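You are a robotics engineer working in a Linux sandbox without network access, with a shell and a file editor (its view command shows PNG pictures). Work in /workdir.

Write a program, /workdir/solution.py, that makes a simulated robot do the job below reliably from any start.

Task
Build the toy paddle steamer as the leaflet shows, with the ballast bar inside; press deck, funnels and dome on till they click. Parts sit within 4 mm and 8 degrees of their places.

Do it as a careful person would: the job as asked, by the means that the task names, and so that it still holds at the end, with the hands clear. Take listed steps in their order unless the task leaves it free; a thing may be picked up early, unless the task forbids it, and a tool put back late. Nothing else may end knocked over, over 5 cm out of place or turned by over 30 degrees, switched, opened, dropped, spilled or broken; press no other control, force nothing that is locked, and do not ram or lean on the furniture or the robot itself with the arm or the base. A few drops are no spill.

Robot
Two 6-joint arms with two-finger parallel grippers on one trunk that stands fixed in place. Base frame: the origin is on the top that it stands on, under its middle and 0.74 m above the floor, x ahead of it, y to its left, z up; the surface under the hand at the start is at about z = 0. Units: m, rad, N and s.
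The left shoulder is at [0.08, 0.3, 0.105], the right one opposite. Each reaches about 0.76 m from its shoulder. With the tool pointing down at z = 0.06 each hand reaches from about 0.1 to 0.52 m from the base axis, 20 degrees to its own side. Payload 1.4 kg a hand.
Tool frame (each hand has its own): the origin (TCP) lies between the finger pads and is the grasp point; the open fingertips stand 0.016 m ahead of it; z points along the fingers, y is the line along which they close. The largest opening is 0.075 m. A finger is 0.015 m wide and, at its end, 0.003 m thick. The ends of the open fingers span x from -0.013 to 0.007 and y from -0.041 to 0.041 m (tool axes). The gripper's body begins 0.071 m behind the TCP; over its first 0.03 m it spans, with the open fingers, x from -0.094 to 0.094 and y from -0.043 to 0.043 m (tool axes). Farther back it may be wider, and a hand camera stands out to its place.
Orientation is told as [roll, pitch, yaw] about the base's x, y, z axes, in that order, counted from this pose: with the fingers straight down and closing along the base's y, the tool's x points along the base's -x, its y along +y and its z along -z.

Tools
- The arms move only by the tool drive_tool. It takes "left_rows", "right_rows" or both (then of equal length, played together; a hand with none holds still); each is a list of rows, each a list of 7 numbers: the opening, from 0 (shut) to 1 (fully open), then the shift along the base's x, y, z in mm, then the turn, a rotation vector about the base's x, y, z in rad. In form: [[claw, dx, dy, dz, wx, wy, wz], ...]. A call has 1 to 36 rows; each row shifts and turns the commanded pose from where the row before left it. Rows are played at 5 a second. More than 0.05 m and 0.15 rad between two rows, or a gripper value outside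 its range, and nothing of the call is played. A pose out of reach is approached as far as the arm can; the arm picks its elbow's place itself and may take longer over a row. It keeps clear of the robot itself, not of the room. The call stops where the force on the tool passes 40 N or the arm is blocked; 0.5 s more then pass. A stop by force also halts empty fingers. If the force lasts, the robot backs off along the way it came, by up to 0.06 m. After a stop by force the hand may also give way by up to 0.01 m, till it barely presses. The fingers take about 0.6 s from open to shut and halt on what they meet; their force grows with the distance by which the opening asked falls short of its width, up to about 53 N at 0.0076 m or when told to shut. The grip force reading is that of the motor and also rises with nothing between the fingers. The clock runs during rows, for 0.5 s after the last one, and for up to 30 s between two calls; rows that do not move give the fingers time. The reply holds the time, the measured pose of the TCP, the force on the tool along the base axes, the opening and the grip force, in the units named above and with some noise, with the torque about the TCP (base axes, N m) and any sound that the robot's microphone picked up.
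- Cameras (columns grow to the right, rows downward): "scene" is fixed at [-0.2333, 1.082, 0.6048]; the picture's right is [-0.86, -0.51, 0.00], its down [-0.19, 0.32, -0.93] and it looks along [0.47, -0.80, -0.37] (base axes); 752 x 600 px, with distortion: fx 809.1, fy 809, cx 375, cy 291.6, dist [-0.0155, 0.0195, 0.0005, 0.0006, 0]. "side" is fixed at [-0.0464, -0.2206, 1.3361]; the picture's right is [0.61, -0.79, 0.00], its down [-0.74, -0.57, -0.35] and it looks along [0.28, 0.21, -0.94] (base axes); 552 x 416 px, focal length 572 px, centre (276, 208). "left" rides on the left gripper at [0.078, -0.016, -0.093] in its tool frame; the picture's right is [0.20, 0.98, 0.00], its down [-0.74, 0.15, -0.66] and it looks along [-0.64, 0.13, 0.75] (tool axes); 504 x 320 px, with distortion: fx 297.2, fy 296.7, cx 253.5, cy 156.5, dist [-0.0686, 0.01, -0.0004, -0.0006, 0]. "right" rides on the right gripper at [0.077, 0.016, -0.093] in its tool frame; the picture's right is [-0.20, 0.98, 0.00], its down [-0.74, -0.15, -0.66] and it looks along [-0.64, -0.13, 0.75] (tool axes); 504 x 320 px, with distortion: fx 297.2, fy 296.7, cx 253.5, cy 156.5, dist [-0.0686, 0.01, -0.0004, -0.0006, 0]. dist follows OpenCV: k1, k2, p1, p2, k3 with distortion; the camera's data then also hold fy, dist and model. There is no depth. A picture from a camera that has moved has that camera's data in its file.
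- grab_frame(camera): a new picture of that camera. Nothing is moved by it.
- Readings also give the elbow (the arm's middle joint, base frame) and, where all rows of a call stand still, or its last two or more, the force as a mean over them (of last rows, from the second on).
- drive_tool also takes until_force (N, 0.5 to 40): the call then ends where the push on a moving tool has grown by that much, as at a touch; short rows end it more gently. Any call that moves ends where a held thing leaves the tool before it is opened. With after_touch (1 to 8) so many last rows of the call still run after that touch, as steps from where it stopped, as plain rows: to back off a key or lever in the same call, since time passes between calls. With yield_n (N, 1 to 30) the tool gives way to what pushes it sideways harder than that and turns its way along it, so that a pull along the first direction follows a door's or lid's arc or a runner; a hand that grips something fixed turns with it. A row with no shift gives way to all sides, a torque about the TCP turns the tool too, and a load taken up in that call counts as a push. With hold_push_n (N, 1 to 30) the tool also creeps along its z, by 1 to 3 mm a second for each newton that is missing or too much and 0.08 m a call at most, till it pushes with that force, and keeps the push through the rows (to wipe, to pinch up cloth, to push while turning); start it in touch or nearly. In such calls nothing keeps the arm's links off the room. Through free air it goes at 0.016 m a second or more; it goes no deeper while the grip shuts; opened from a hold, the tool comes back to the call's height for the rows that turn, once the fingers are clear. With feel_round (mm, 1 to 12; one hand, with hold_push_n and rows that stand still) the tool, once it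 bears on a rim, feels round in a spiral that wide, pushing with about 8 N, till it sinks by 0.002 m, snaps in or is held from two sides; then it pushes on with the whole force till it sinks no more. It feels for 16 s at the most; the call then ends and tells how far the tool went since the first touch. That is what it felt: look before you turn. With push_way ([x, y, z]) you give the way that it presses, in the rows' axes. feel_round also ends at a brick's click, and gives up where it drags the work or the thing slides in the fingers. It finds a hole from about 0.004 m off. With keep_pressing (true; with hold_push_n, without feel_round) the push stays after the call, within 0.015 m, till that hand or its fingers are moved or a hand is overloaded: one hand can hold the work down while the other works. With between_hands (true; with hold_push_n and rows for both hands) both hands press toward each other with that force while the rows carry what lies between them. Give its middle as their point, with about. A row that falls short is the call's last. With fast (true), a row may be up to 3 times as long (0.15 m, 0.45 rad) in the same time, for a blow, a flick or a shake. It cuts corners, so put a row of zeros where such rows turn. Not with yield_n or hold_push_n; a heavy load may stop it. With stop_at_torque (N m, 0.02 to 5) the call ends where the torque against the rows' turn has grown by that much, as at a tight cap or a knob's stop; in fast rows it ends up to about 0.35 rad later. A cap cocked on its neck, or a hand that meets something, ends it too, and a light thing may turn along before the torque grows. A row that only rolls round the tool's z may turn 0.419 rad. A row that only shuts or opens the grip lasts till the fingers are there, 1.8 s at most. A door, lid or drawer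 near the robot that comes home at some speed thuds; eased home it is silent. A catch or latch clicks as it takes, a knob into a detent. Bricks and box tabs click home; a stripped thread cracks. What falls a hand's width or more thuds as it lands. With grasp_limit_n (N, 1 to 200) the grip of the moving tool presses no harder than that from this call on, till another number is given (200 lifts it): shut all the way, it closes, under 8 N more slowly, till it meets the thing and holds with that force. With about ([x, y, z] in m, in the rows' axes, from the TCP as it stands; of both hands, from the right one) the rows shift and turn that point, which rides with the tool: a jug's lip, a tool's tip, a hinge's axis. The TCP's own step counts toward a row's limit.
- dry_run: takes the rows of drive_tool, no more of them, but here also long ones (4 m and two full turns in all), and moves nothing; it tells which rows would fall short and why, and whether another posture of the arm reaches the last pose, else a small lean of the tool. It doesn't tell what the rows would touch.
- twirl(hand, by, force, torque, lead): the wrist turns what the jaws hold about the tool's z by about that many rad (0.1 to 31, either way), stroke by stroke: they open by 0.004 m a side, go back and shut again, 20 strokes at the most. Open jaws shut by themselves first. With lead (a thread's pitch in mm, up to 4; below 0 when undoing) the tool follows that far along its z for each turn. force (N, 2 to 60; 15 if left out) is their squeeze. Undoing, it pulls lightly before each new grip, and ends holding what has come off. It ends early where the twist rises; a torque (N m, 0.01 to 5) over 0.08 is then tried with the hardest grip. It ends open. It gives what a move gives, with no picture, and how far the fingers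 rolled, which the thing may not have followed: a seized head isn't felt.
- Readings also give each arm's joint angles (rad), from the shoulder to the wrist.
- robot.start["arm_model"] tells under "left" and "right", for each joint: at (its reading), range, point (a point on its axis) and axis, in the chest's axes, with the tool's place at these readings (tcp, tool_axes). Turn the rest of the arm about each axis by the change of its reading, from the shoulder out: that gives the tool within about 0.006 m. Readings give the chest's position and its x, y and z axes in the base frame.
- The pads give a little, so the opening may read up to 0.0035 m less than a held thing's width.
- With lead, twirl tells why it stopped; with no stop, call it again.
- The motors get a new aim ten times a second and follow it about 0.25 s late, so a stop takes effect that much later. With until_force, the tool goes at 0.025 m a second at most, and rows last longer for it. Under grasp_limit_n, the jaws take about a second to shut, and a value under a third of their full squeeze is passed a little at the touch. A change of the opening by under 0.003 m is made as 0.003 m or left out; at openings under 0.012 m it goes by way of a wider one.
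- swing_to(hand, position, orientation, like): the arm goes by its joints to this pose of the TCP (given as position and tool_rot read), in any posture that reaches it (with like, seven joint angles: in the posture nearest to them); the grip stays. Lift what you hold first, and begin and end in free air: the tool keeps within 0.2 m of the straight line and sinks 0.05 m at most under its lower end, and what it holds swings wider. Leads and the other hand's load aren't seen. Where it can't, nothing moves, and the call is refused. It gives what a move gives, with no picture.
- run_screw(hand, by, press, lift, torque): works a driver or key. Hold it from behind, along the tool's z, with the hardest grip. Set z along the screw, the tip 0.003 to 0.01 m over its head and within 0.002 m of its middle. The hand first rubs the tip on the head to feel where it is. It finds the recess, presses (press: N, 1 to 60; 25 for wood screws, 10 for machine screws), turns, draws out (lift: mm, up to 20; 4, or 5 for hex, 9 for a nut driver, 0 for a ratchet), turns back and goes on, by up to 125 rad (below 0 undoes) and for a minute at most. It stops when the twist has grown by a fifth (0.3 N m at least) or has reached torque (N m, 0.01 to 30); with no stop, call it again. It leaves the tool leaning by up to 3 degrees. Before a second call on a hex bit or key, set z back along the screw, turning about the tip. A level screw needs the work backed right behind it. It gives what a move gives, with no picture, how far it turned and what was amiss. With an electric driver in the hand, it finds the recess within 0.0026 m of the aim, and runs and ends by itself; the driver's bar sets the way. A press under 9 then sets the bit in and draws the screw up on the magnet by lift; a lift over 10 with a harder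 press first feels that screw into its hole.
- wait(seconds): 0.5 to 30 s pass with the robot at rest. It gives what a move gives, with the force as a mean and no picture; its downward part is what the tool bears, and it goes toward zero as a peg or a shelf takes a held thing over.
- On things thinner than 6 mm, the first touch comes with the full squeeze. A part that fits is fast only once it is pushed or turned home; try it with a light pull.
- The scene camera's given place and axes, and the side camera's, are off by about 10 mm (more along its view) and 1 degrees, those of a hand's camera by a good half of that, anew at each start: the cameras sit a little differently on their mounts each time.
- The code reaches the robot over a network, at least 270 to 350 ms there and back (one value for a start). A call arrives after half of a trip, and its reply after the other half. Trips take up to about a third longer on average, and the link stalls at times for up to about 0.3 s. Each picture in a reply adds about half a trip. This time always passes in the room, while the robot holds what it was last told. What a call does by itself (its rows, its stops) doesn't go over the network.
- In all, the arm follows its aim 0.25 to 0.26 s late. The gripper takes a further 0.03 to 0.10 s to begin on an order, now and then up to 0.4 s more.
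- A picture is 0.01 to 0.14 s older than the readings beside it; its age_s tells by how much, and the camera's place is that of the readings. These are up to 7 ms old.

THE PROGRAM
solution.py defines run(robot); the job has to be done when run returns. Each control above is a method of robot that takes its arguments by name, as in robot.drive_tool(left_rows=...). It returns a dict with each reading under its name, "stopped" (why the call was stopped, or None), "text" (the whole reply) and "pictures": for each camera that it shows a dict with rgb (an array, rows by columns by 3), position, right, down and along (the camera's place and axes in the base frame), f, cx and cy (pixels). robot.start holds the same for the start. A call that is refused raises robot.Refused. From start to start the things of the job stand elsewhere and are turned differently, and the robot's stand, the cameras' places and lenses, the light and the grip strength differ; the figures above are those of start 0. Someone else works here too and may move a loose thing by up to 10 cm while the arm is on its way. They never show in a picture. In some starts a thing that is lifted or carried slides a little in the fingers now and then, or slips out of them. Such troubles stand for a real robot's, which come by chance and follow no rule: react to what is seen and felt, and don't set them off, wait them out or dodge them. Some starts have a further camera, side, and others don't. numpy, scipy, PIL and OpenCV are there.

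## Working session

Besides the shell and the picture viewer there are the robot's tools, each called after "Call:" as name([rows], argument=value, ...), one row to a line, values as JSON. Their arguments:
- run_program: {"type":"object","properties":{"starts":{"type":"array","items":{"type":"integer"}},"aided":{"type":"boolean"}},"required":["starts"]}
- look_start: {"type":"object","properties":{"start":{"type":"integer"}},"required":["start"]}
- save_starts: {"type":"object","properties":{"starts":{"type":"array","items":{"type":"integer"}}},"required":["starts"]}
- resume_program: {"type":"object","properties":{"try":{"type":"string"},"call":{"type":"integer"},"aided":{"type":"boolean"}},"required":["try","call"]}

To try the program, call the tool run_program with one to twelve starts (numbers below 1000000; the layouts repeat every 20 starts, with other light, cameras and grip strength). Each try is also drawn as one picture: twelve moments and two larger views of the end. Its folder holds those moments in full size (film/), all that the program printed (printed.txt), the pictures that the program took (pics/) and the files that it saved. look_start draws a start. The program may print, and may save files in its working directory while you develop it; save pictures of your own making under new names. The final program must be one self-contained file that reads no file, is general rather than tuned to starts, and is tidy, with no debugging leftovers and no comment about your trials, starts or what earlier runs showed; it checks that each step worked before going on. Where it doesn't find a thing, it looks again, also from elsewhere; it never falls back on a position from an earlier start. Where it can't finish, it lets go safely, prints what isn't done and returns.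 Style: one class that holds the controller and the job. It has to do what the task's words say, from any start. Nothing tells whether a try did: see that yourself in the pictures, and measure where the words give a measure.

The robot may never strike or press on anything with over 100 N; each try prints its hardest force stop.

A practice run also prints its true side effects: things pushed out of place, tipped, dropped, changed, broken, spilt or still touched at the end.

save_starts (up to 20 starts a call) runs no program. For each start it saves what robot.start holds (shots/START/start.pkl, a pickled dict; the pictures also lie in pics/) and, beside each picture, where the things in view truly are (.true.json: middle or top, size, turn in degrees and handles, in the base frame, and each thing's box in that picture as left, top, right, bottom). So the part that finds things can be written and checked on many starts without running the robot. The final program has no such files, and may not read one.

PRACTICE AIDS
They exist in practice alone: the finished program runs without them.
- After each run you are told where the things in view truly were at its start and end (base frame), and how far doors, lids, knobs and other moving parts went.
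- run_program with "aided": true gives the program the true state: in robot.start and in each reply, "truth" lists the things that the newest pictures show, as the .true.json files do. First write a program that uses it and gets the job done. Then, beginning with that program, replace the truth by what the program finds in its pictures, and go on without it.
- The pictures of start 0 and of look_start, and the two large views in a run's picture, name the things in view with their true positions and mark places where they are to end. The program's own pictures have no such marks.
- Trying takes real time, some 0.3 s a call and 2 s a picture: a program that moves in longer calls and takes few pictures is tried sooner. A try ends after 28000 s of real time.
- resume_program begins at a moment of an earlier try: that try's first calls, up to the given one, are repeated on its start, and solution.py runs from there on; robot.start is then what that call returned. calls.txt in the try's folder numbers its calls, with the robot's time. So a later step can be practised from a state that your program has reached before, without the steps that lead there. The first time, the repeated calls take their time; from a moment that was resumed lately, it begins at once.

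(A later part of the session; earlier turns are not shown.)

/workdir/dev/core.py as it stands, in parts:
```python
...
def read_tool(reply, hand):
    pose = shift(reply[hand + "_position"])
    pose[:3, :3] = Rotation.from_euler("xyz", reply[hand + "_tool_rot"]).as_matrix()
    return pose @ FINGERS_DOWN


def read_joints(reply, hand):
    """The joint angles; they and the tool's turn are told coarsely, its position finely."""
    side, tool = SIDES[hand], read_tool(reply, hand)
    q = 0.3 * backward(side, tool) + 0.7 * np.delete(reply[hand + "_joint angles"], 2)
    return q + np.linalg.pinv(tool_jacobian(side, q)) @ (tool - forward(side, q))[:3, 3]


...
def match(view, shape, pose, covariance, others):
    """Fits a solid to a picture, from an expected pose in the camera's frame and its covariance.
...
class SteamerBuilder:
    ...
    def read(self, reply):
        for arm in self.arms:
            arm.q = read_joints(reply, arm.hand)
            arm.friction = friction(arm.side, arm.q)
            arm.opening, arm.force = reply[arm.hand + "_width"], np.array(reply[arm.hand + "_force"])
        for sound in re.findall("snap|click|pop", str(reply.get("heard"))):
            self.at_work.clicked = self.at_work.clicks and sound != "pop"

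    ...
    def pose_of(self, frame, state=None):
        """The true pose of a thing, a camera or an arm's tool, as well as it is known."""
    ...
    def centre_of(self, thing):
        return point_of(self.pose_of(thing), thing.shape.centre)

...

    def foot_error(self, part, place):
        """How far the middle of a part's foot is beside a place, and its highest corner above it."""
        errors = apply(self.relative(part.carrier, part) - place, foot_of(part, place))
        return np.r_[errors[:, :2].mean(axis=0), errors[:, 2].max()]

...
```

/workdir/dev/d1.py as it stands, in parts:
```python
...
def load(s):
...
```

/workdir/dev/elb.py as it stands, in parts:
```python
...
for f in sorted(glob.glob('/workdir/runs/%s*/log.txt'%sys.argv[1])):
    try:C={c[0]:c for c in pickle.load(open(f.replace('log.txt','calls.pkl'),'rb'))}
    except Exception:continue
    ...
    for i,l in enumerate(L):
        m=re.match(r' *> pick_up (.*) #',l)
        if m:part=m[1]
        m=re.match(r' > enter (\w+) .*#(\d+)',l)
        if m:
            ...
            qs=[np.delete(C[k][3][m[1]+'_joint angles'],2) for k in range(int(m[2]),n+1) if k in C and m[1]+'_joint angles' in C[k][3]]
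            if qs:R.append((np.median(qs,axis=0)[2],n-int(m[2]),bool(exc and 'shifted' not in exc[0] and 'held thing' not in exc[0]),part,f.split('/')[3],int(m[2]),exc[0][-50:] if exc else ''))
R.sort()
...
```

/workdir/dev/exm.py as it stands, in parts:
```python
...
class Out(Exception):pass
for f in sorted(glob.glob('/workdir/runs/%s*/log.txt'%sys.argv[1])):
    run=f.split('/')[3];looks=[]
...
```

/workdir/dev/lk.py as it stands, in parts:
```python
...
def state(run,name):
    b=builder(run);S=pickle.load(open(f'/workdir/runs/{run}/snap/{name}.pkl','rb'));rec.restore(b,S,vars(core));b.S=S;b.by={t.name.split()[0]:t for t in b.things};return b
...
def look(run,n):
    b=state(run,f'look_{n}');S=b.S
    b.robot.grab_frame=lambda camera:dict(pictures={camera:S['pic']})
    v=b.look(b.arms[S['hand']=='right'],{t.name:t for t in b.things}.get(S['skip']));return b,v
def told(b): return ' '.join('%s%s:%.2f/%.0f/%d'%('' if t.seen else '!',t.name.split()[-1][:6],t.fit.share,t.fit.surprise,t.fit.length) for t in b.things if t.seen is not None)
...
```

```bash
cd /workdir/dev; cat > sig.py <<'E'
import re,glob,collections,pickle,sys
import numpy as np
from core import *
R=[]
for f in sorted(glob.glob('/workdir/runs/%s*/log.txt'%sys.argv[1])):
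    try:C={c[0]:c for c in pickle.load(open(f.replace('log.txt','calls.pkl'),'rb'))}
    except Exception:continue
    L=open(f).read().split('\n');part=None
    for i,l in enumerate(L):
        m=re.match(r' *> pick_up (.*) #',l)
        if m:part=m[1]
        m=re.match(r' > enter (\w+) .*#(\d+)',l)
        if m:
            j=i+1
            while j<len(L)-1 and L[j].startswith('  '):j+=1
            seg=L[i:j];ns=[int(x) for s in seg for x in re.findall(r'#(\d+)',s)];n=max(ns)
            exc=[s for s in seg if 'EXC' in s]
            Ts=[read_tool(C[k][3],m[1]) for k in range(int(m[2]),n+1) if k in C and m[1]+'_joint angles' in C[k][3]]
            if not Ts:continue
            T=Ts[len(Ts)//2];s=T[2,:3]@[-.64,.13*(1 if m[1]=='left' else -1),.75]
            taps=sum('foot_error' in s for s in seg)
            R.append((s,n-int(m[2]),bool(exc and 'shifted' not in exc[0] and 'held thing' not in exc[0]),taps,part,f.split('/')[3],int(m[2]),exc[0][-50:] if exc else ''))
R.sort()
E=[-1,-.9,-.8,-.7,-.6,-.5,-.4,-.3,-.2,-.1,0,1]
for lo,hi in zip(E,E[1:]):
    r=[x for x in R if lo<=x[0]<hi]
    if r:print(lo,hi,len(r),'calls',np.mean([x[1] for x in r]).round(),'taps %.1f'%np.mean([x[3] for x in r]),'exc',sum(x[2] for x in r),dict(collections.Counter(x[4].split()[-1] for x in r)) if lo>-.55 else '')
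for x in R:
    if x[3]>5 or x[2]:print('%.2f'%x[0],*x[1:])
E
OMP_NUM_THREADS=1 python sig.py '02[3-9]'
```

```text
-1 -0.9 115 calls 29.0 taps 1.8 exc 2 
-0.9 -0.8 67 calls 26.0 taps 1.4 exc 1 
-0.8 -0.7 190 calls 18.0 taps 0.9 exc 1 
-0.7 -0.6 66 calls 21.0 taps 0.9 exc 1 
-0.6 -0.5 33 calls 25.0 taps 1.2 exc 1 
-0.5 -0.4 43 calls 24.0 taps 1.0 exc 6 {'wheelhouse': 17, 'dome': 9, 'cabin': 2, 'roof': 14, 'lifebuoy': 1}
-0.4 -0.3 11 calls 19.0 taps 0.7 exc 3 {'dome': 5, 'roof': 1, 'wheelhouse': 5}
-0.3 -0.2 4 calls 22.0 taps 1.0 exc 0 {'wheelhouse': 3, 'dome': 1}
-0.1 0 16 calls 57.0 taps 4.2 exc 6 {'funnel': 11, 'barrel': 5}
0 1 42 calls 24.0 taps 1.5 exc 2 {'lifebuoy': 3, 'barrel': 1, 'wheelhouse': 1, 'dome': 2, 'funnel': 33, 'mast': 2}
-0.98 101 False 6 rear funnel 023_start78 481 
-0.93 185 False 13 front funnel 024_start87 552 
-0.93 8 True 0 lifebuoy 023_start73 201 Error('something is in the way of the right hand')
-0.92 235 True 17 dome 029_start129 603 untimeError('the dome does not go into its place')
-0.88 232 True 16 dome 029_start129 893 untimeError('the dome does not go into its place')
-0.88 130 False 12 dome 029_start129 1142 
-0.76 115 False 9 roof 026_start116 712 tool; the commanded pose is now the measured one')
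-0.74 262 True 18 roof 026_start116 426 untimeError('the roof does not go into its place')
-0.60 1 True 0 wheelhouse 023_start78 649 Error('something is in the way of the right hand')
-0.50 5 True 0 dome 029_start123 1408 .0075 RuntimeError('the boat is not where it was')
-0.43 10 True 0 wheelhouse 026_start110 951 Error('something is in the way of the right hand')
-0.42 21 True 0 wheelhouse 026_start110 848 Error('something is in the way of the right hand')
-0.41 19 True 0 dome 029_start130 761 Error('something is in the way of the right hand')
-0.41 23 True 0 wheelhouse 026_start110 802 Error('something is in the way of the right hand')
-0.41 14 True 0 wheelhouse 026_start110 1000 Error('something is in the way of the right hand')
-0.40 23 True 0 roof 029_start130 377 Error('something is in the way of the right hand')
-0.36 2 True 0 wheelhouse 026_start110 1047 Error('something is in the way of the right hand')
-0.35 6 True 0 wheelhouse 029_start130 635 .0115 RuntimeError('the boat is not where it was')
-0.31 7 True 0 wheelhouse 026_start110 922 Error('something is in the way of the right hand')
-0.04 5 True 0 rear funnel 029_start132 587 .0125 RuntimeError('the boat is not where it was')
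-0.02 110 False 8 barrel 024_start83 361 
-0.02 168 True 14 barrel 029_start123 738 timeError('the barrel does not go into its place')
-0.02 5 True 0 rear funnel 029_start132 697 .0125 RuntimeError('the boat is not where it was')
-0.01 198 True 14 barrel 029_start123 497 timeError('the barrel does not go into its place')
-0.01 172 True 14 barrel 029_start123 298 timeError('the barrel does not go into its place')
-0.00 5 True 0 rear funnel 029_start132 565 .0125 RuntimeError('the boat is not where it was')
-0.00 82 False 7 barrel 029_start123 923 
0.49 5 True 0 rear funnel 029_start131 434 .0125 RuntimeError('the boat is not where it was')
0.49 5 True 0 rear funnel 029_start131 412 .0125 RuntimeError('the boat is not where it was')
```

```bash
cd /workdir/dev; cat >> sig.py <<'E'
print()
print(' | '.join('%.2f %s %d%s'%(x[0],x[4].split()[-1][:4],x[3],'!'*x[2]) for x in R if x[0]>-.2))
E
OMP_NUM_THREADS=1 python sig.py '02[0-9]' | tail -1; grep -n "^SIDES\|^PARKED\|^LOOKOUTS\|^JOINT_\|^OVERSHOOT" -A1 ../src/a_geo.py | head -30
```

```text
-0.08 funn 1 | -0.05 funn 1 | -0.04 funn 1 | -0.04 funn 2 | -0.04 funn 0! | -0.03 funn 1 | -0.02 funn 3 | -0.02 barr 8 | -0.02 funn 1 | -0.02 barr 14! | -0.02 funn 0! | -0.01 barr 16! | -0.01 funn 1 | -0.01 barr 14! | -0.01 barr 14! | -0.00 funn 0! | -0.00 barr 7 | 0.00 life 2 | 0.00 barr 4 | 0.00 barr 16! | 0.01 life 1 | 0.02 whee 0! | 0.03 whee 0! | 0.03 whee 0! | 0.03 whee 1 | 0.03 dome 1 | 0.05 life 1 | 0.06 whee 0! | 0.06 life 0 | 0.10 life 0! | 0.15 funn 1 | 0.16 barr 16! | 0.16 dome 1 | 0.17 mast 1 | 0.17 funn 1 | 0.18 funn 1 | 0.18 funn 2 | 0.19 funn 1 | 0.19 funn 1 | 0.21 barr 3 | 0.30 funn 1 | 0.34 funn 1 | 0.34 funn 1 | 0.34 funn 1 | 0.35 funn 1 | 0.41 funn 2 | 0.44 funn 2 | 0.46 funn 1 | 0.46 funn 6 | 0.46 funn 0! | 0.47 funn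 2 | 0.47 funn 1 | 0.48 funn 2 | 0.48 funn 1 | 0.48 funn 1 | 0.49 funn 0! | 0.49 funn 0! | 0.49 mast 5 | 0.49 funn 3 | 0.49 funn 0! | 0.50 funn 2 | 0.50 funn 1 | 0.50 funn 1 | 0.51 funn 1 | 0.51 funn 1 | 0.51 funn 3 | 0.52 funn 1 | 0.53 funn 1 | 0.53 funn 3 | 0.53 funn 2 | 0.53 funn 1 | 0.55 funn 3 | 0.61 funn 2
110:SIDES = {"left": 1, "right": -1}
111:JOINT_LOW = np.array([-2.583, -1.535, 0.035, -1.535, 0.035, -2.059])
112:JOINT_HIGH = np.array([3.019, 2.059, 3.054, 1.535, 3.106, 2.059])
113-STIFFNESS = np.array([80, 80, 80, 10, 10, 10.0])              # N m / rad
--
118:OVERSHOOT = np.array([12, 0, 25, -20, 0, 0]) * 0.001          # how far a command may lie beyond its goal
119-SHOULDER, WIGGLE = np.eye(6)[1], 0.025 * np.eye(6)[5]
120:JOINT_SETS = [3, 4, 5], [1, 3, 4, 5], [0, 1, 3, 4, 5], [0, 1, 2, 3, 4, 5]     # the deftest first
121:PARKED = np.array([-0.6, -0.2, 1.5, 1.35, 1.57, 0.0])
122:LOOKOUTS = np.array([[-0.13, -0.13, 1.63, 1.48, 2.2, -1.85], [0.92, -0.34, 1.89, 1.43, 2.42, -1.81],
123-                     [0.14, -0.42, 1.94, 1.15, 0.84, 1.73], [-0.39, -0.37, 1.84, 1.3, 0.93, 1.95],
```

```bash
cd /workdir/dev; export OMP_NUM_THREADS=1; sed -n '385,460p' ../runs/029_start132/log.txt | grep -v "glide\|line_up" | cut -c1-210; S=.45 python lk.py 029_start132 566 568 570 029_start123 1409 1411 1413
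```

```text
 > carry left #473 t=986
 > set_down left #474 t=991
  look left #475 !hull:0.28/1/93 !wheel:0.19/1/52 funnel:0.84/1/117 | inhand [0.8 0.  0.1] [-0.  -1.2  1.5] off [-230.9   76.6  -71.7] 1565
  sink left #479x3 False left 25.0 F[-5.2  1.3  5.7] w20.6
  > let_go left #479 t=998
   set_opening left 0.0306 #481 F[ 0.4 -0.1  0.2] w30.7 g0
> mount rear funnel #482 t=1005
 > locate rear funnel #482 t=1005
   look left rear funnel #485 hull:0.56/1/37 wheel:0.62/0/28
   look left rear funnel #488 
   recognise rear funnel #488 0.84:68@377,288 0.46:-11@347,343
  examine rear funnel #488x6 True [366.2 307.6  20. ] y-150 t90 truth [366. 307.  20.] y31 t90 est-true [0.2 0.6 0. ]
 plan rear funnel #489 left cost 2.23 w22 tilt 40 stop None
 > pick_up rear funnel #489 t=1011
  look left #491 !hull:0.23/5/125 !wheel:0.41/1/65 deck:0.64/1/21 cabin:0.67/0/11 roof:0.77/0/72 funnel:0.51/0/122
  look left #494 !hull:0.36/1/107 wheel:0.43/1/36 deck:0.48/0/18 roof:0.51/3/25 !funnel:0.41/3/136
  EXC pick_up rear funnel RuntimeError('the rear funnel is not between the fingers')
> recover #494 t=1024
 > clear_off #494 t=1024
 > locate rear funnel #497 t=1034
   look left rear funnel #500 
   look left rear funnel #503 hull:0.54/1/38 wheel:0.73/0/25
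   recognise rear funnel #503 0.82:65@377,287 0.81:64@377,288 0.48:-7@347,342
  examine rear funnel #503x6 True [366.4 306.6  20. ] y-149 t90 truth [366. 307.  20.] y31 t90 est-true [ 0.4 -0.4  0. ]
 > check_boat #503 t=1041
  look left #506 hull:0.78/4/334 deck:0.78/0/58 lifebu:0.71/0/42 cabin:0.49/0/88 roof:0.87/1/122
  look right #510 hull:0.78/3/411 wheel:0.82/0/20 deck:0.85/0/37 barrel:0.67/0/58 cabin:0.73/0/112 roof:0.84/1/136
  look left #514 hull:0.77/4/335 wheel:0.80/0/71 deck:0.77/0/59 lifebu:0.64/0/35 cabin:0.71/1/78 roof:0.94/1/105
  look right #518 hull:0.69/7/254 wheel:0.44/0/11 deck:0.67/0/42 barrel:0.86/1/63 cabin:0.73/0/47 roof:0.70/2/88
 > survey #518 t=1078
  look left #521 
  look left #523 hull:0.97/1/90 deck:0.92/0/12 roof:0.78/1/16
  look left #525 hull:0.88/5/174 deck:0.86/0/39 lifebu:0.73/0/13 barrel:0.81/0/21 roof:0.90/1/112
  look left #527 hull:0.83/1/218 wheel:0.58/0/34 deck:0.85/0/64 lifebu:0.71/0/25 !cabin:0.41/0/19 roof:0.93/1/109
  look left #529 hull:0.71/2/197 wheel:0.55/1/41 deck:0.78/0/26 lifebu:0.72/0/30 !cabin:0.37/0/19 roof:0.90/0/26
  look right #532 
  look right #534 roof:0.91/1/24
  look right #536 hull:0.87/3/278 deck:0.95/0/26 barrel:0.68/1/40 cabin:0.73/0/13 roof:0.82/1/81
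  look right #538 hull:0.84/1/143 deck:0.87/0/21 barrel:0.85/1/54 cabin:0.93/0/20 roof:0.75/1/21
  look right #540 
 > find_parts #541 t=1140
  recognise dome #541 0.94:45t@167,-297
  recognise mast #541 0.68:12t@226,-161
  recognise wheelhouse #541 0.83:38t@275,-307
  recognise rear funnel #541 0.85:52@377,287
  recognise front funnel #541 0.79:44@298,-229 0.79:43@298,-227
> mount rear funnel #541 t=1140
 > locate rear funnel #541 t=1140
   look left rear funnel #544 
   look left rear funnel #547 
   recognise rear funnel #547 0.90:82@378,288
  examine rear funnel #547x6 True [366.  307.3  20. ] y-149 t90 truth [366. 307.  20.] y31 t90 est-true [0.  0.3 0. ]
 plan rear funnel #548 left cost 2.80 w22 tilt 40 stop None
 > pick_up rear funnel #548 t=1152
  look left #550 funnel:0.87/1/108
  look left #553 funnel:0.87/2/119
  set_opening left 0 #562 F[-1.2  0.3 -0.2] w20.6 g48
 > carry left deck #563 t=1184
 > enter left 0.0125 #565 t=1196
  look left #566 !hull:0.14/0/68 !deck:0.25/0/50 !roof:0.34/1/70 funnel:0.68/7/89 | inhand [ 0.8 -0.1  1.4] [  2.  -24.2  -2.3] off [ 5.3  0.2 27.3] 36
  look left #568 !hull:0.25/1/57 deck:0.69/1/35 cabin:0.69/0/30 roof:0.88/2/107 funnel:0.88/8/90 | inhand [ 0.7 -0.1  1.5] [  2.7 -21.6  -3.1] off [21.7 59.  32.9] 35
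  look left #570 !hull:0.24/1/57 !deck:0.07/0/62 !roof:0.09/1/118 funnel:0.79/1/110 | inhand [-0.3  0.   0.2] [  2.8 -12.2  -3.2] off [-10.  -55.3  36.3] 52
  EXC enter left 0.0125 RuntimeError('the boat is not where it was')
> recover #570 t=1203
 > clear_off #570 t=1203
  set_opening left 0 #571 F[5.1 0.1 2.8] w20.6 g48
566 !hull:0.14/0/68 !deck:0.25/0/50 !roof:0.34/1/70 funnel:0.68/7/89
568 !hull:0.25/1/57 deck:0.69/1/35 cabin:0.69/0/30 roof:0.88/2/107 funnel:0.88/8/90
570 !hull:0.24/1/57 !deck:0.07/0/62 !roof:0.09/1/118 funnel:0.79/1/110
1409 hull:0.70/3/113 !wheel:0.20/2/12 deck:0.98/1/19 !barrel:0.01/0/13 !cabin:0.04/0/13 !roof:0.33/2/108 !funnel:0.19/0/24 !wheelh:0.19/2/146 dome:0.62/2/55
1411 hull:0.74/1/213 deck:0.50/0/23 !barrel:0.02/0/47 cabin:0.55/14/119 !roof:0.21/1/82 !funnel:0.05/0/86 !wheelh:0.13/1/172 dome:0.63/2/52
1413 hull:0.83/2/149 !wheel:0.37/1/11 deck:0.72/0/12 !roof:0.41/1/85 !funnel:0.19/0/62 !funnel:0.06/2/88 !wheelh:0.22/2/170 dome:0.85/3/58
```

View /workdir/v/a.png

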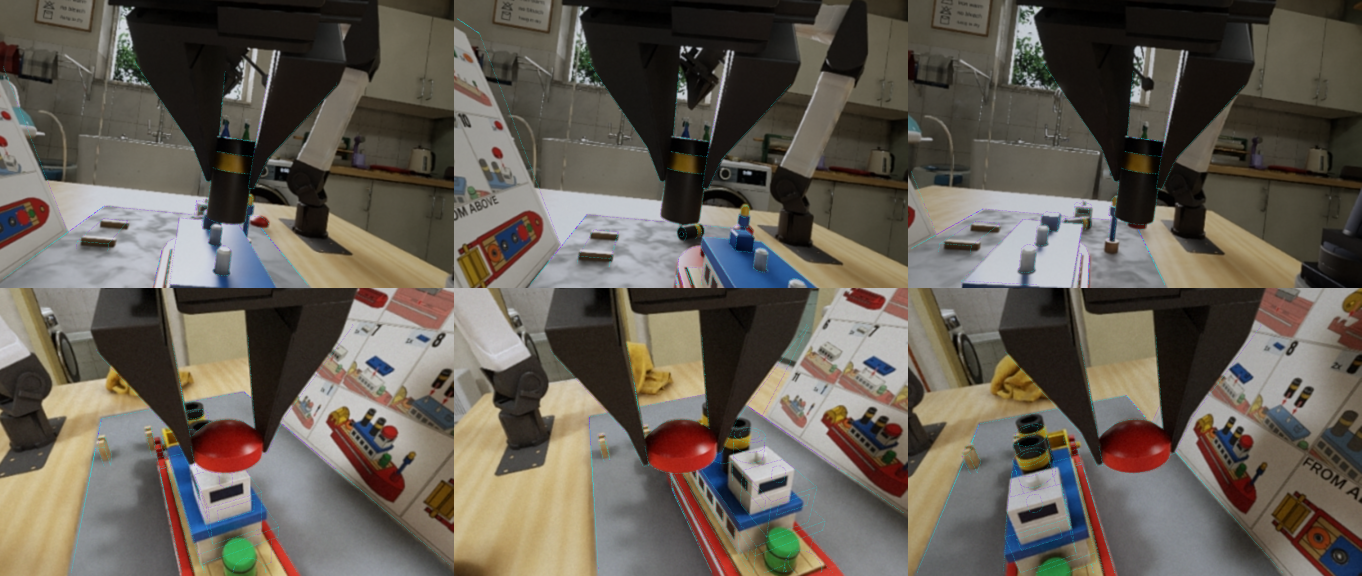

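```bash
cd /workdir/dev; export OMP_NUM_THREADS=1; sed -n '1020,1085p' ../runs/029_start123/log.txt | grep -v "glide\|line_up" | cut -c1-250; S=.7 python lk.py 029_start123 1409 1411 >/dev/null
```

```text
  look right #1360 wheelh:0.86/4/191
  set_opening right 0 #1363 F[2.3 0.4 1. ] w31.4 g45
 > carry right roof #1364 t=2414
 > enter right 0.0115 #1366 t=2425
  look right #1367 hull:0.80/4/90 deck:1.00/0/12 !barrel:0.17/1/25 !cabin:0.36/11/24 roof:0.84/26/107 funnel:0.88/1/28 wheelh:0.84/2/159 | inhand [ 0.2 -0.2  0.7] [-3.3  6.3  4. ] off [ 5.6  3.3 48.1] 19
  look right #1372 hull:0.99/1/92 deck:1.00/0/23 barrel:0.73/3/71 cabin:0.44/3/29 roof:0.90/4/88 funnel:0.88/4/58 funnel:0.73/1/50 wheelh:0.85/1/158 | inhand [ 0.2 -0.2  0.6] [-1.8  3.5  4.6] off [-0.6 -0.4 16.7] 9
  look right #1374 hull:0.97/1/80 deck:1.00/0/22 barrel:0.79/1/68 cabin:0.46/3/28 roof:0.90/3/82 funnel:0.86/2/66 funnel:0.76/0/47 wheelh:0.85/1/159 | inhand [ 0.2 -0.2  0.6] [-2.1  3.3  4.2] off [-0.5 -0.6 17.4] 5
  sink right 0.1168 #1376x2 True left -0.5 F[-1.9 -2.4  1.4] w31.4
  look right #1377 hull:0.98/0/74 deck:0.98/1/30 barrel:0.78/1/88 cabin:0.49/3/31 roof:0.94/4/99 funnel:0.83/2/58 funnel:0.79/0/74 wheelh:0.83/2/158 | inhand [ 0.2 -0.2  0.7] [-1.2  7.7  2.9] off [-0.7 -0.1  7. ] 36
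  sink right 0.1094 #1381x4 False left 0.5 F[-4.2 -5.3  1.8] w31.4
  look right #1382 hull:0.96/2/78 deck:0.86/1/35 barrel:0.75/2/102 cabin:0.55/2/29 roof:0.93/5/104 funnel:0.83/1/41 funnel:0.85/1/90 wheelh:0.83/1/155 | inhand [ 0.2 -0.2  0.6] [-1.1  2.6  2.4] off [-1.1  0.1  0.8] 54
  foot_error wheelhouse #1382 [-0.4 -0.7  2. ] turn [-39.6 -36.1   7.8] truth [299. -51. 106.] y-179 t3 est-true [-1.1  1.3 -0.5]
 > let_go right #1382 t=2449
  set_opening right 0.0414 #1384 F[ 0.  -1.5 -1.5] w41.4 g0
  look right #1386 hull:0.92/1/70 !wheel:0.18/1/20 deck:1.00/0/19 barrel:0.73/2/47 !cabin:0.42/1/26 roof:0.92/2/90 funnel:0.85/1/55 funnel:0.84/0/84 wheelh:0.94/0/134
  look right #1389 hull:0.87/3/268 deck:0.61/4/54 lifebu:0.53/0/12 barrel:0.74/1/30 cabin:0.94/6/97 roof:0.87/2/87 funnel:0.97/2/126 funnel:0.56/4/118 wheelh:0.79/0/106
 inspect wheelhouse right #1389x4 None off [-0.2 -0.4 -0.2] 12 [298.3 -50.9 104.6] y-89 t0 truth [299. -51. 105.] y-179 t0 est-true [-0.7  0.1 -0.4]
> mount dome #1389 t=2462
 > locate dome #1389 t=2462
   look right dome #1392 
   look right dome #1395 hull:0.75/7/43
   recognise dome #1395 0.89:46t@469,-330 0.76:1t@472,-330 0.50:-1t@470,-330 0.74:-2t@472,-329
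  examine dome #1395x6 True [ 473.4 -327.9   16. ] y0 t21 truth [ 474. -330.   16.] y109 t23 est-true [-0.6  2.1  0. ]
 plan dome #1396 right cost 1.12 w38 tilt 4 stop None
 > pick_up dome #1396 t=2472
  look right #1398 dome:0.85/2/66
  look right #1401 dome:0.74/4/75
  set_opening right 0 #1406 F[ 2.6 -0.7  1.8] w36.6 g45
 > carry right wheelhouse #1407 t=2497
 > enter right 0.0075 #1408 t=2504
  look right #1409 hull:0.70/3/113 !wheel:0.20/2/12 deck:0.98/1/19 !barrel:0.01/0/13 !cabin:0.04/0/13 !roof:0.33/2/108 !funnel:0.19/0/24 !wheelh:0.19/2/146 dome:0.62/2/55 | inhand [-0.8 -0.  -0.4] [-6.   3.7  2.2] off [ 6.4 -0.  26.1] 12
  look right #1411 hull:0.74/1/213 deck:0.50/0/23 !barrel:0.02/0/47 cabin:0.55/14/119 !roof:0.21/1/82 !funnel:0.05/0/86 !wheelh:0.13/1/172 dome:0.63/2/52 | inhand [-0.6 -0.2 -0.6] [-3.3  2.9  1.2] off [ -6.4 -60.5  32.4] 11
  look right #1413 hull:0.83/2/149 !wheel:0.37/1/11 deck:0.72/0/12 !roof:0.41/1/85 !funnel:0.19/0/62 !funnel:0.06/2/88 !wheelh:0.22/2/170 dome:0.85/3/58 | inhand [-0.8 -0.1 -0.4] [-5.6  1.5  2.1] off [12.5 58.6 29.8] 16
  EXC enter right 0.0075 RuntimeError('the boat is not where it was')
> recover #1413 t=2512
 > clear_off #1413 t=2512
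  set_opening right 0 #1415 F[-6.7 -3.9 -5.4] w36.6 g45
 > check_boat #1416 t=2521
  look left #1419 hull:0.71/3/217 !deck:0.39/0/41 !lifebu:0.13/1/44 !cabin:0.38/5/62 !roof:0.18/2/78 !funnel:0.04/0/92 !funnel:0.05/1/79 !wheelh:0.25/1/61
  look left #1422 hull:0.72/5/305 wheel:0.64/0/13 deck:0.70/0/31 lifebu:0.61/0/18 !barrel:0.26/0/37 cabin:0.89/0/113 roof:0.75/0/78 funnel:0.93/3/81 funnel:0.88/1/70 wheelh:0.84/1/74
  look left #1425 hull:0.69/3/122 !wheel:0.47/29/72 !deck:0.34/0/26 lifebu:0.47/1/14 !cabin:0.24/0/34 !roof:0.29/0/46 funnel:0.79/1/51 funnel:0.63/1/16 !wheelh:0.41/0/18
  look left #1428 hull:0.76/2/415 wheel:0.68/3/68 !deck:0.19/0/38 lifebu:0.59/0/10 barrel:0.46/0/10 cabin:0.88/3/88 roof:0.71/3/68 funnel:0.87/0/53 funnel:0.77/1/48 wheelh:0.71/1/62
   look left #1430 hull:0.76/2/416 wheel:0.67/3/70 !deck:0.20/0/39 lifebu:0.57/0/10 barrel:0.62/0/11 cabin:0.85/2/88 roof:0.76/3/67 funnel:0.87/0/53 funnel:0.79/1/47 wheelh:0.72/0/62
   look left #1433 hull:0.85/2/211 !deck:0.34/0/24 barrel:0.74/1/77 cabin:0.72/4/96 roof:0.80/2/78 funnel:0.82/1/26 wheelh:0.88/1/150
  inspect barrel left #1433x4 None off [ 0.3 -0.4 -0.1] 11 [298.9 -84.1  61. ] y-89 t1 truth [299. -84.  62.] y-89 t0 est-true [-0.1 -0.1 -1. ]
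   look left #1435 hull:0.80/3/233 !deck:0.27/0/24 barrel:0.75/3/78 cabin:0.69/6/96 roof:0.79/1/77 funnel:0.76/1/28 wheelh:0.89/0/148
   look left #1438 hull:0.82/7/201 deck:0.83/2/16 cabin:0.75/0/21 roof:0.51/2/63 funnel:0.81/1/24 funnel:0.80/2/124 wheelh:0.78/0/104
  inspect wheelhouse left #1438x4 None off [-0.2 -0.7  0.2] 11 [298.4 -51.2 104.7] y-89 t0 truth [299. -51. 105.] y-179 t0 est-true [-0.6 -0.2 -0.3]
> mount dome #1438 t=2564
 > carry right wheelhouse #1438 t=2564
 > enter right 0.0075 #1440 t=2576
  look right #1441 hull:0.83/6/148 barrel:0.71/13/18 cabin:0.64/0/17 roof:0.92/3/79 funnel:0.90/1/42 wheelh:0.88/1/143 dome:0.67/2/54 | inhand [-0.9 -0.1 -0.4] [-4.   0.1  1.5] off [ 3.9  1.9 22.2] 27
  look right #1446 hull:0.95/1/134 deck:0.73/0/12 barrel:0.78/3/24 cabin:0.58/1/24 roof:0.96/3/79 funnel:0.85/1/45 funnel:0.97/0/9 wheelh:0.87/0/135 dome:0.70/2/50 | inhand [-0.8 -0.1 -0.4] [-3.4  1.7  1.2] off [-0.5 -1.  13.1] 8
```

View /workdir/v/a.png

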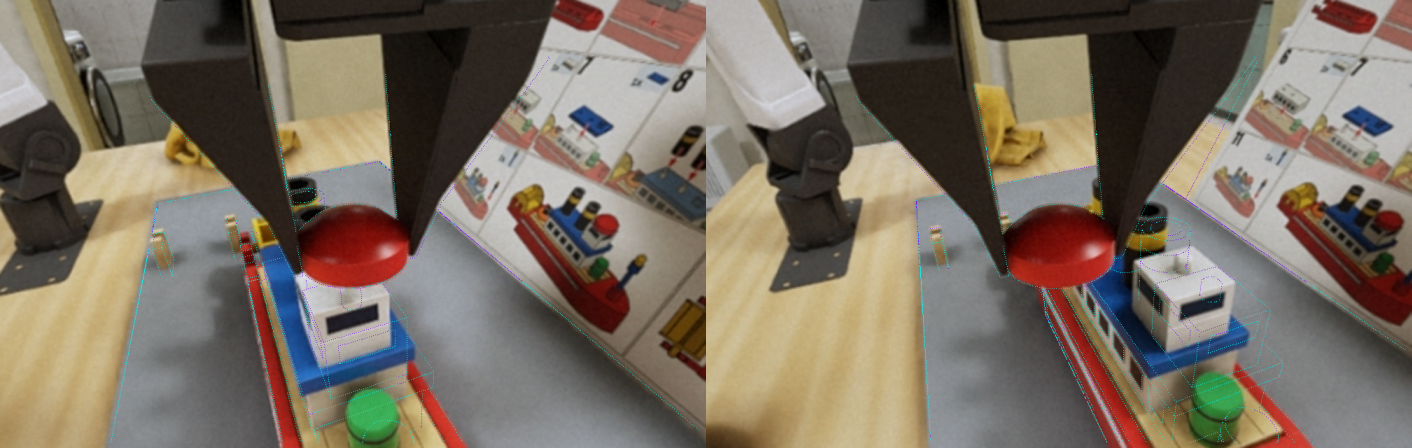

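```bash
cd /workdir/dev; export OMP_NUM_THREADS=1; cat > hu.py <<'E'
import sys,glob,re
from lk import *
np.set_printoptions(precision=1,suppress=True,linewidth=200)
run=sys.argv[1];lo,hi=map(int,sys.argv[2:4])
ns=sorted(int(re.findall(r'(\d+)\.pkl',f)[0]) for f in glob.glob(f'/workdir/runs/{run}/snap/look_*.pkl'))
for n in ns:
    if lo<=n<=hi:
        b=state(run,f'look_{n}');c0=b.centre_of(b.hull);s0=np.sqrt(np.diag(b.covariance)[b.hull.slot])
        b,v=look(run,n);t=[x for x in b.S['truth'] or [] if x['name']=='toy hull']
        T=b.pose_of(b.hull)
        print(n,b.S['hand'],c0*1e3,'->',b.centre_of(b.hull)*1e3,'%.1f'%np.degrees(np.arctan2(T[1,0],T[0,0])),'sd',s0[[0,1,5]]*1e3,[(np.array(x['centre'])*1e3,x['yaw']) for x in t],told(b)[:60])
E
NORGB=1 python hu.py 029_start123 1386 1446; NORGB=1 python hu.py 029_start130 615 660
```

```text
1386 right [296.7 -15.6  37. ] -> [296.5 -15.2  37. ] -89.5 sd [1.2 1.2 5.9] [(array([298., -16.,  37.]), -89.0)] hull:0.92/1/70 !wheel:0.18/1/20 deck:1.00/0/19 barrel:0.73/2
1389 right [296.5 -15.2  37. ] -> [297.5 -15.8  37. ] -89.4 sd [1.1 1.1 4.6] [(array([298., -16.,  37.]), -89.0)] hull:0.87/3/268 deck:0.61/4/54 lifebu:0.53/0/12 barrel:0.74/
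1392 right [297.5 -15.8  37. ] -> [297.5 -15.8  37. ] -89.4 sd [1.  1.1 4. ] [(array([298., -16.,  37.]), -89.0)] 
1395 right [297.5 -15.8  37. ] -> [298.6 -30.7  37. ] -96.0 sd [1.  1.1 4. ] [(array([298., -16.,  37.]), -89.0)] hull:0.75/7/43
1398 right [298.7 -31.   37. ] -> [299.3 -31.9  37. ] -96.2 sd [2.8 1.9 9.9] [(array([298., -16.,  37.]), -89.0)] dome:0.85/2/66
1401 right [299.3 -31.9  37. ] -> [299.9 -32.8  37. ] -96.3 sd [2.7 1.7 9.8] [(array([298., -16.,  37.]), -89.0)] dome:0.74/4/75
1409 right [299.9 -32.8  37. ] -> [296.7 -27.3  37. ] -89.1 sd [2.7 1.7 9.8] [(array([298., -16.,  37.]), -89.0)] hull:0.70/3/113 !wheel:0.20/2/12 deck:0.98/1/19 !barrel:0.01
1411 right [296.7 -27.3  37. ] -> [297.  -32.2  37. ] -89.1 sd [2.9 1.7 5.8] [(array([298., -16.,  37.]), -89.0)] hull:0.74/1/213 deck:0.50/0/23 !barrel:0.02/0/47 cabin:0.55/
1413 right [297.  -32.2  37. ] -> [297.2 -32.3  37.1] -89.3 sd [1.7 1.4 5.1] [(array([298., -16.,  37.]), -89.0)] hull:0.83/2/149 !wheel:0.37/1/11 deck:0.72/0/12 !roof:0.41/1
1419 left [297.2 -32.3  37.1] -> [297.2 -31.   37.1] -89.3 sd [1.6 1.3 4.5] [(array([298., -16.,  37.]), -89.0)] hull:0.71/3/217 !deck:0.39/0/41 !lifebu:0.13/1/44 !cabin:0.3
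1422 left [297.2 -31.   37.1] -> [298.8 -16.6  36.9] -89.0 sd [1.4 1.1 3.9] [(array([298., -16.,  37.]), -89.0)] hull:0.72/5/305 wheel:0.64/0/13 deck:0.70/0/31 lifebu:0.61/0
1425 left [298.8 -16.6  36.9] -> [297.9 -16.   36.9] -89.2 sd [1.5 1.6 5.7] [(array([298., -16.,  37.]), -89.0)] hull:0.69/3/122 !wheel:0.47/29/72 !deck:0.34/0/26 lifebu:0.4
1428 left [297.9 -16.   36.9] -> [297.9 -16.   36.9] -89.2 sd [1.2 1.3 4.5] [(array([298., -16.,  37.]), -89.0)] hull:0.76/2/415 wheel:0.68/3/68 !deck:0.19/0/38 lifebu:0.59/
1430 left [297.9 -16.   36.9] -> [297.9 -16.   36.9] -89.1 sd [1.2 1.3 5.7] [(array([298., -16.,  37.]), -89.0)] hull:0.76/2/418 wheel:0.67/3/70 !deck:0.20/0/39 lifebu:0.57/
1433 left [297.9 -16.   36.9] -> [297.9 -15.7  36.9] -89.1 sd [1.1 1.2 4.4] [(array([298., -16.,  37.]), -89.0)] hull:0.85/2/211 !deck:0.34/0/24 barrel:0.74/1/77 cabin:0.72/
1435 left [297.9 -15.7  36.9] -> [298.  -15.6  36.9] -89.1 sd [1.2 1.2 5.7] [(array([298., -16.,  37.]), -89.0)] hull:0.80/3/233 !deck:0.27/0/24 barrel:0.75/3/78 cabin:0.69/
1438 left [298.  -15.6  36.9] -> [298.  -16.2  36.9] -89.3 sd [1.1 1.1 4.6] [(array([298., -16.,  37.]), -89.0)] hull:0.82/7/201 deck:0.83/2/16 cabin:0.75/0/21 roof:0.51/2/6
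1441 right [298.  -16.2  36.9] -> [297.4 -15.5  36.9] -89.4 sd [1.  1.1 4.1] [(array([298., -16.,  37.]), -89.0)] hull:0.83/6/148 barrel:0.71/13/18 cabin:0.64/0/17 roof:0.92/
1446 right [297.4 -15.5  36.9] -> [297.5 -15.4  36.9] -89.4 sd [0.9 1.  3.6] [(array([298., -16.,  37.]), -89.0)] hull:0.95/1/134 deck:0.73/0/12 barrel:0.78/3/24 cabin:0.58/1
616 right [341.4 137.   37. ] -> [341.9 137.6  37. ] -90.4 sd [1.1 1.5 5.4] [(array([343., 137.,  37.]), -90.0)] hull:0.91/12/282 deck:0.57/0/45 lifebu:0.78/0/14 barrel:0.83
619 right [341.9 137.5  37. ] -> [341.9 137.5  37. ] -90.4 sd [1.1 1.4 4.4] [(array([343., 137.,  37.]), -90.0)] 
622 right [341.9 137.5  37. ] -> [343.6 137.   37. ] -90.4 sd [1.1 1.4 4.4] [(array([343., 137.,  37.]), -90.0)] hull:0.84/1/54 mast:0.85/5/51
625 right [343.6 136.9  37. ] -> [343.5 136.8  37. ] -90.4 sd [1.  1.1 4.3] [(array([343., 137.,  37.]), -90.0)] hull:0.84/0/45 barrel:0.58/0/18 !roof:0.31/0/14 wheelh:0.92/
628 right [343.5 136.8  37. ] -> [343.6 136.9  37. ] -90.4 sd [1.  1.1 4.2] [(array([343., 137.,  37.]), -90.0)] hull:0.64/0/68 barrel:0.87/0/54 roof:0.82/3/27 wheelh:0.87/1
636 right [343.6 136.9  37. ] -> [343.6 136.9  37. ] -90.4 sd [1.  1.1 4.2] [(array([343., 137.,  37.]), -90.0)] !hull:0.01/1/51 !wheel:0.25/0/9 !roof:0.07/0/84 !funnel:0.01
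638 right [343.6 136.9  37. ] -> [343.4 137.   37. ] -90.3 sd [1.  1.1 4.2] [(array([343., 137.,  37.]), -90.0)] hull:0.86/1/133 !deck:0.26/1/12 cabin:0.69/9/48 roof:0.71/3/
641 right [343.4 137.   37. ] -> [343.4 137.   37. ] -90.3 sd [1.  1.1 4. ] [(array([343., 137.,  37.]), -90.0)] !hull:0.08/21/84 !deck:0.02/0/21 !roof:0.10/2/121 !funnel:0.
647 left [343.4 137.   37. ] -> [343.2 137.   37. ] -90.2 sd [1.  1.1 4. ] [(array([343., 137.,  37.]), -90.0)] hull:0.76/2/426 wheel:0.77/0/57 deck:0.81/0/46 lifebu:0.80/0
650 left [343.2 137.   37. ] -> [343.2 137.   37. ] -90.2 sd [1.  1.  3.7] [(array([343., 137.,  37.]), -90.0)] hull:0.87/1/358 wheel:0.78/0/11 deck:0.60/0/19 barrel:0.72/0
653 left [343.2 137.   37. ] -> [343.2 137.1  37. ] -90.1 sd [0.9 1.  3.6] [(array([343., 137.,  37.]), -90.0)] hull:0.52/2/218 wheel:0.52/1/54 deck:0.56/2/51 lifebu:0.75/0
656 left [343.2 137.1  37. ] -> [343.2 137.1  37. ] -90.2 sd [0.9 1.  3.5] [(array([343., 137.,  37.]), -90.0)] hull:0.90/1/249 wheel:0.58/0/33 deck:0.94/0/53 barrel:0.72/1
660 right [343.2 137.1  37. ] -> [343.5 137.1  37. ] -90.1 sd [0.9 1.  3.5] [(array([343., 137.,  37.]), -90.0)] !hull:0.01/0/66 !wheel:0.25/1/9 roof:0.60/22/58 funnel:0.92/
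```

```bash
cd /workdir; grep -n "^def " src/d_vision.py; sed -n '/^def match(/,/^def hole_shades/p' src/d_vision.py
```

```text
15:def paint_maps(rgb):
42:def edge_strength(across, along):
47:def colour_cast(picture):
57:def prepare(picture, grey):
78:def project(view, points):
82:def rays_of(view, pixels):
86:def inside(view, pixels, margin=3):
90:def cells_of(view, pixels):
97:def look_up(maps, layers, cells):
101:def cast(view, scene, rays):
124:def outline(view, shape, pose, others=(), step=3.0):
159:def pixels_and_normals(view, pose, points, tangents):
165:def pixel_slopes(view, pose, line):
174:def support(view, line, pixels, normals, slack, free=None):
190:def rough_match(view, line, pose, covariance, doubt):
204:def edges_near(view, line, reach):
224:def fine_match(view, line, pose, offset, stiffness, width, tries):
254:def match(view, shape, pose, covariance, others):
277:def hole_shades(view, shape, pose, others):
293:def free_pixels(view, scene):
303:def sketch(view, shape, pose):
320:def resting(shape, rest):
326:def headings(thing, rest, count):
332:def seed_pixels(view, paint, size, free):
343:def guesses(view, thing, rests, level, free, allowed):
379:def buried(shape, pose, solids):
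387:def gap(thing, one, other):
393:def merit(fit):
398:def learned(shared, doubt, fit):
404:def leeway(thing, pose, deviations, axes=None):
414:def match_error(thing, pose):
420:def is_steel(thing):
424:def is_round(thing):
def match(view, shape, pose, covariance, others):
    """Fits a solid to a picture, from an expected pose in the camera's frame and its covariance.

    Gives the pose, what the picture tells about it (an information matrix), how far it is from
    the expected one, the length of the outline and the share of it that was found; or None if
    too little of the solid is in sight.
    """
    line = outline(view, shape, pose, others)
    if len(line.points) < FEWEST_POINTS:
        return None
    slopes = pixel_slopes(view, pose, line)
    doubt = np.sqrt(((slopes @ covariance) * slopes).sum(axis=1).mean())
    fit = Record(pose=rough_match(view, line, pose, covariance, doubt) if doubt > 2.5 else pose)
    for width, tries in [(5.0, 24)] * int(doubt > 5) + [(2.6, 24), (1.4, 1)]:
        if fit.pose is not pose:
            line = outline(view, shape, fit.pose, others)
        if len(line.points) < FEWEST_POINTS:
            return None
        offset = vector_of(inverse(pose) @ fit.pose)
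        fit = fine_match(view, line, fit.pose, offset, inverse(covariance), width, tries)
    return fit


def hole_shades(view, shape, pose, others):
```

```bash
cd /workdir/dev; export OMP_NUM_THREADS=1; python elb.py 029_start130; L=../runs/029_start130/log.txt; grep -n " plan " $L | cut -c1-130; sed -n '322,336p;492,514p;584,597p' $L | cut -c1-220; S=.45 python lk.py 029_start130 636 638 641 660
```

```text
0 0.55 2 calls 4.0 exc 1
0.55 0.65 1 calls 19.0 exc 1
0.65 0.75 2 calls 56.0 exc 0
0.75 0.9 1 calls 23.0 exc 1
1.1 1.4 2 calls 24.0 exc 0
1.4 1.8 1 calls 19.0 exc 0
1.8 3 6 calls 18.0 exc 0
0.35 1 False wheelhouse 029_start130 659 Error('the wheelhouse has shifted in the fingers')
0.37 6 True wheelhouse 029_start130 635 .0115 RuntimeError('the boat is not where it was')
0.55 19 True dome 029_start130 761 Error('something is in the way of the right hand')
0.72 42 False roof 029_start130 419 
0.72 69 False dome 029_start130 801 
0.80 23 True roof 029_start130 377 Error('something is in the way of the right hand')
44: plan ballast bar #63 left cost 0.71 w20 tilt 0 stop None
94: plan paddle wheel #104 left cost 0.89 w52 tilt 1 stop None
136: plan deck #155 left cost 0.00 w8 tilt 2 stop None
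190: plan lifebuoy #202 right cost 6.33 w33 tilt 1 stop (array([254. ,   2. ,  14.1]), np.float64(1.0))
213: plan lifebuoy #228x2 left cost 1.44 w33 tilt 0 stop None
248: plan barrel #271 right cost 0.19 w20 tilt 8 stop None [2s]
279: plan cabin #318 left cost 0.01 w46 tilt 1 stop None
315: plan roof #366 right cost 1.98 w52 tilt 21 stop None
375: plan rear funnel #475 right cost 6.61 w22 tilt 15 stop (array([383. , -77.1,  20. ]), np.float64(0.0)) [3s]
398: plan rear funnel #507x2 left cost 2.47 w22 tilt 40 stop None
439: plan front funnel #564x2 right cost 3.46 w22 tilt 18 stop None
483: plan wheelhouse #623 right cost 1.24 w32 tilt 20 stop None
546: plan wheelhouse #703x2 left cost 1.00 w32 tilt 31 stop None
579: plan dome #748 right cost 1.39 w38 tilt 3 stop None
654: plan mast #887 right cost 0.08 w15 tilt 9 stop None
  set_opening right 0 #375 F[-6.  -2.1 -0.2] w51.2 g51
  glide right #376 miss [-0.  -0.1 -1.4 -3.1  3.4 -0.3] F[ 0.5 -0.7 -4. ] w51.2
 > carry right deck #376 t=768
 > enter right 0.0215 #377 t=773
  look right #378 hull:0.98/4/58 deck:0.98/0/7 cabin:0.76/2/59 roof:0.83/4/208 | inhand [-0.2 -0.2  0.2] [19.9  3.4  0.8] off [ 1.6 -2.5 36.4] 20
  line_up right #379 miss [ -0.2   0.2  -0.  -16.8  13.3   0.2]
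  look right #380 hull:0.93/1/55 deck:0.97/1/29 barrel:0.73/0/23 cabin:0.77/2/64 roof:0.83/4/210 | inhand [-0.2 -0.2  0.2] [20.6  3.9 -0.4] off [-1.  -3.2 28.5] 6
  line_up right #381 miss [  0.   -0.1   0.3 -10.9  13.8  -0.7]
  look right #382 hull:0.97/2/71 deck:1.00/1/29 barrel:0.72/2/30 cabin:0.77/2/62 roof:0.84/3/211 | inhand [-0.1 -0.1  0.1] [19.8  3.3 -0.3] off [ 2.   3.6 25.9] 11
  line_up right #390x8 miss [-1.1 -0.8 -0.8  4.8 14.2  1.6]
  look right #391 hull:0.96/0/54 deck:0.96/1/30 barrel:0.73/1/30 cabin:0.79/0/61 roof:0.82/3/207 | inhand [-0.2 -0.1  0.1] [20.2  0.9 -0.9] off [-0.4 -3.5 26.2] 18
  line_up right #399x8 miss [  0.1  -0.2  -3.2  -3.7 -17.9   1.2]
  look right #400 hull:0.99/3/55 deck:1.00/1/27 barrel:0.71/2/33 cabin:0.77/1/60 roof:0.82/3/204 | inhand [-0.1 -0.1  0.1] [18.3  0.3 -1.5] off [ 1.1  2.  24.9] 27
   EXC line_up right RuntimeError('something is in the way of the right hand')
> recover #401 t=808
 > carry right roof #633 t=1235
   > fall_in_step right #634 t=1240
 > enter right 0.0115 #635 t=1241
  look right #636 !hull:0.01/1/51 !wheel:0.25/0/9 !roof:0.07/0/84 !funnel:0.01/1/44 wheelh:0.73/1/180 | inhand [ 0.6 -0.  -0.4] [1.8 9.6 2.3] off [-16.8  11.   47.7] 70
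  look right #638 hull:0.86/1/133 !deck:0.26/1/12 cabin:0.69/9/48 roof:0.71/3/91 funnel:0.84/1/37 funnel:0.92/1/134 wheelh:0.87/2/181 | inhand [ 0.6 -0.1 -0.5] [3.  7.6 4.2] off [-15.9 -49.   49.4] 70
   > fall_in_step right #639 t=1249
  look right #641 !hull:0.08/21/84 !deck:0.02/0/21 !roof:0.10/2/121 !funnel:0.14/0/60 !funnel:0.08/2/129 wheelh:0.80/1/185 | inhand [ 0.5 -0.  -0.4] [ 1.7 11.3  3.3] off [ 3.2 57.1 41.3] 101
  EXC enter right 0.0115 RuntimeError('the boat is not where it was')
> recover #641 t=1250
 > clear_off #641 t=1250
  set_opening right 0 #643 F[-5.2 -5.  -2.6] w31.4 g51
 > check_boat #644 t=1260
  look left #647 hull:0.76/2/426 wheel:0.77/0/57 deck:0.81/0/46 lifebu:0.80/0/30 barrel:0.62/0/15 cabin:0.89/2/107 roof:0.83/1/112 funnel:0.64/2/80 funnel:0.93/1/85
  look left #650 hull:0.87/1/358 wheel:0.78/0/11 deck:0.60/0/19 barrel:0.72/0/54 cabin:0.75/1/109 roof:0.82/1/100 funnel:0.89/2/61 funnel:0.88/1/61
  look left #653 hull:0.52/2/218 wheel:0.52/1/54 deck:0.56/2/51 lifebu:0.75/0/39 !cabin:0.16/0/33 roof:0.62/1/67 funnel:0.53/1/76 !funnel:0.35/0/28
  look left #656 hull:0.90/1/249 wheel:0.58/0/33 deck:0.94/0/53 barrel:0.72/1/49 roof:0.87/2/124 funnel:0.80/2/74 funnel:0.78/1/69
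> mount wheelhouse #656 t=1280
 > carry right roof #656 t=1280
   > fall_in_step right #658 t=1291
 > enter right 0.0115 #659 t=1292
  look right #660 !hull:0.01/0/66 !wheel:0.25/1/9 roof:0.60/22/58 funnel:0.92/0/13 wheelh:0.72/4/174 | inhand [ 4.2 -0.   6.9] [ -3.3 -92.1   3.2] off [-14.2  -4.7  44.3] 171
  EXC enter right 0.0115 RuntimeError('the wheelhouse has shifted in the fingers')
> recover #660 t=1292
  look right #753 dome:0.95/0/80
  line_up right 0.001 #757x4 miss [  0.3   0.2  -0.3 -11.3  10.3   7.5]
  set_opening right 0 #758 F[0.7 0.  0.2] w36.2 g51
  glide right #759 miss [-1.5  0.9 -3.3 -1.4 11.2  2.2] F[ 1.1  0.1 -2.4] w36.2
 > carry right wheelhouse #759 t=1494
 > enter right 0.0075 #761 t=1505
  look right #762 !hull:0.11/7/49 roof:0.49/9/137 funnel:0.89/2/43 wheelh:0.85/8/158 dome:0.64/1/64 | inhand [ 0.1 -0.1 -0.4] [ 0.   7.7 -0. ] off [ -0.8 -12.8  21.4] 20
  glide right #763 miss [  8.1  14.5   3.8  59.  -40.5   2.9] F[-2.6 -1.3 -1.4] w36.2
  line_up right #770x7 miss [ -0.    0.2  -1.5 -29.8  -6.7   1.5]
  look right #771 hull:0.95/2/74 roof:0.89/1/101 funnel:0.91/1/51 funnel:0.91/0/31 wheelh:0.90/1/149 dome:0.83/1/66 | inhand [ 0.1 -0.1 -0.4] [-4.8 -7.6  1.8] off [ 1.   2.5 10.2] 11
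  line_up right #779x8 miss [  1.2  -0.7  -1.3 -14.   34.6  -3.5]
  look right #780 hull:0.52/3/149 deck:0.78/0/7 barrel:0.49/0/15 cabin:0.83/1/18 roof:0.80/4/78 funnel:0.82/3/53 funnel:0.87/0/27 wheelh:0.86/1/134 dome:0.71/1/66 | inhand [ 0.1 -0.1 -0.4] [-4.5 -1.9  1.7] off [ 1.7 -4.1
   EXC line_up right RuntimeError('something is in the way of the right hand')
> recover #783 t=1542
636 !hull:0.01/1/51 !wheel:0.25/0/9 !roof:0.07/0/84 !funnel:0.01/1/44 wheelh:0.73/1/180
638 hull:0.86/1/133 !deck:0.26/1/12 cabin:0.69/9/48 roof:0.71/3/91 funnel:0.84/1/37 funnel:0.92/1/134 wheelh:0.87/2/181
641 !hull:0.08/21/84 !deck:0.02/0/21 !roof:0.10/2/121 !funnel:0.14/0/60 !funnel:0.08/2/129 wheelh:0.80/1/185
660 !hull:0.01/0/66 !wheel:0.25/1/9 roof:0.60/22/58 funnel:0.92/0/13 wheelh:0.72/4/174
```

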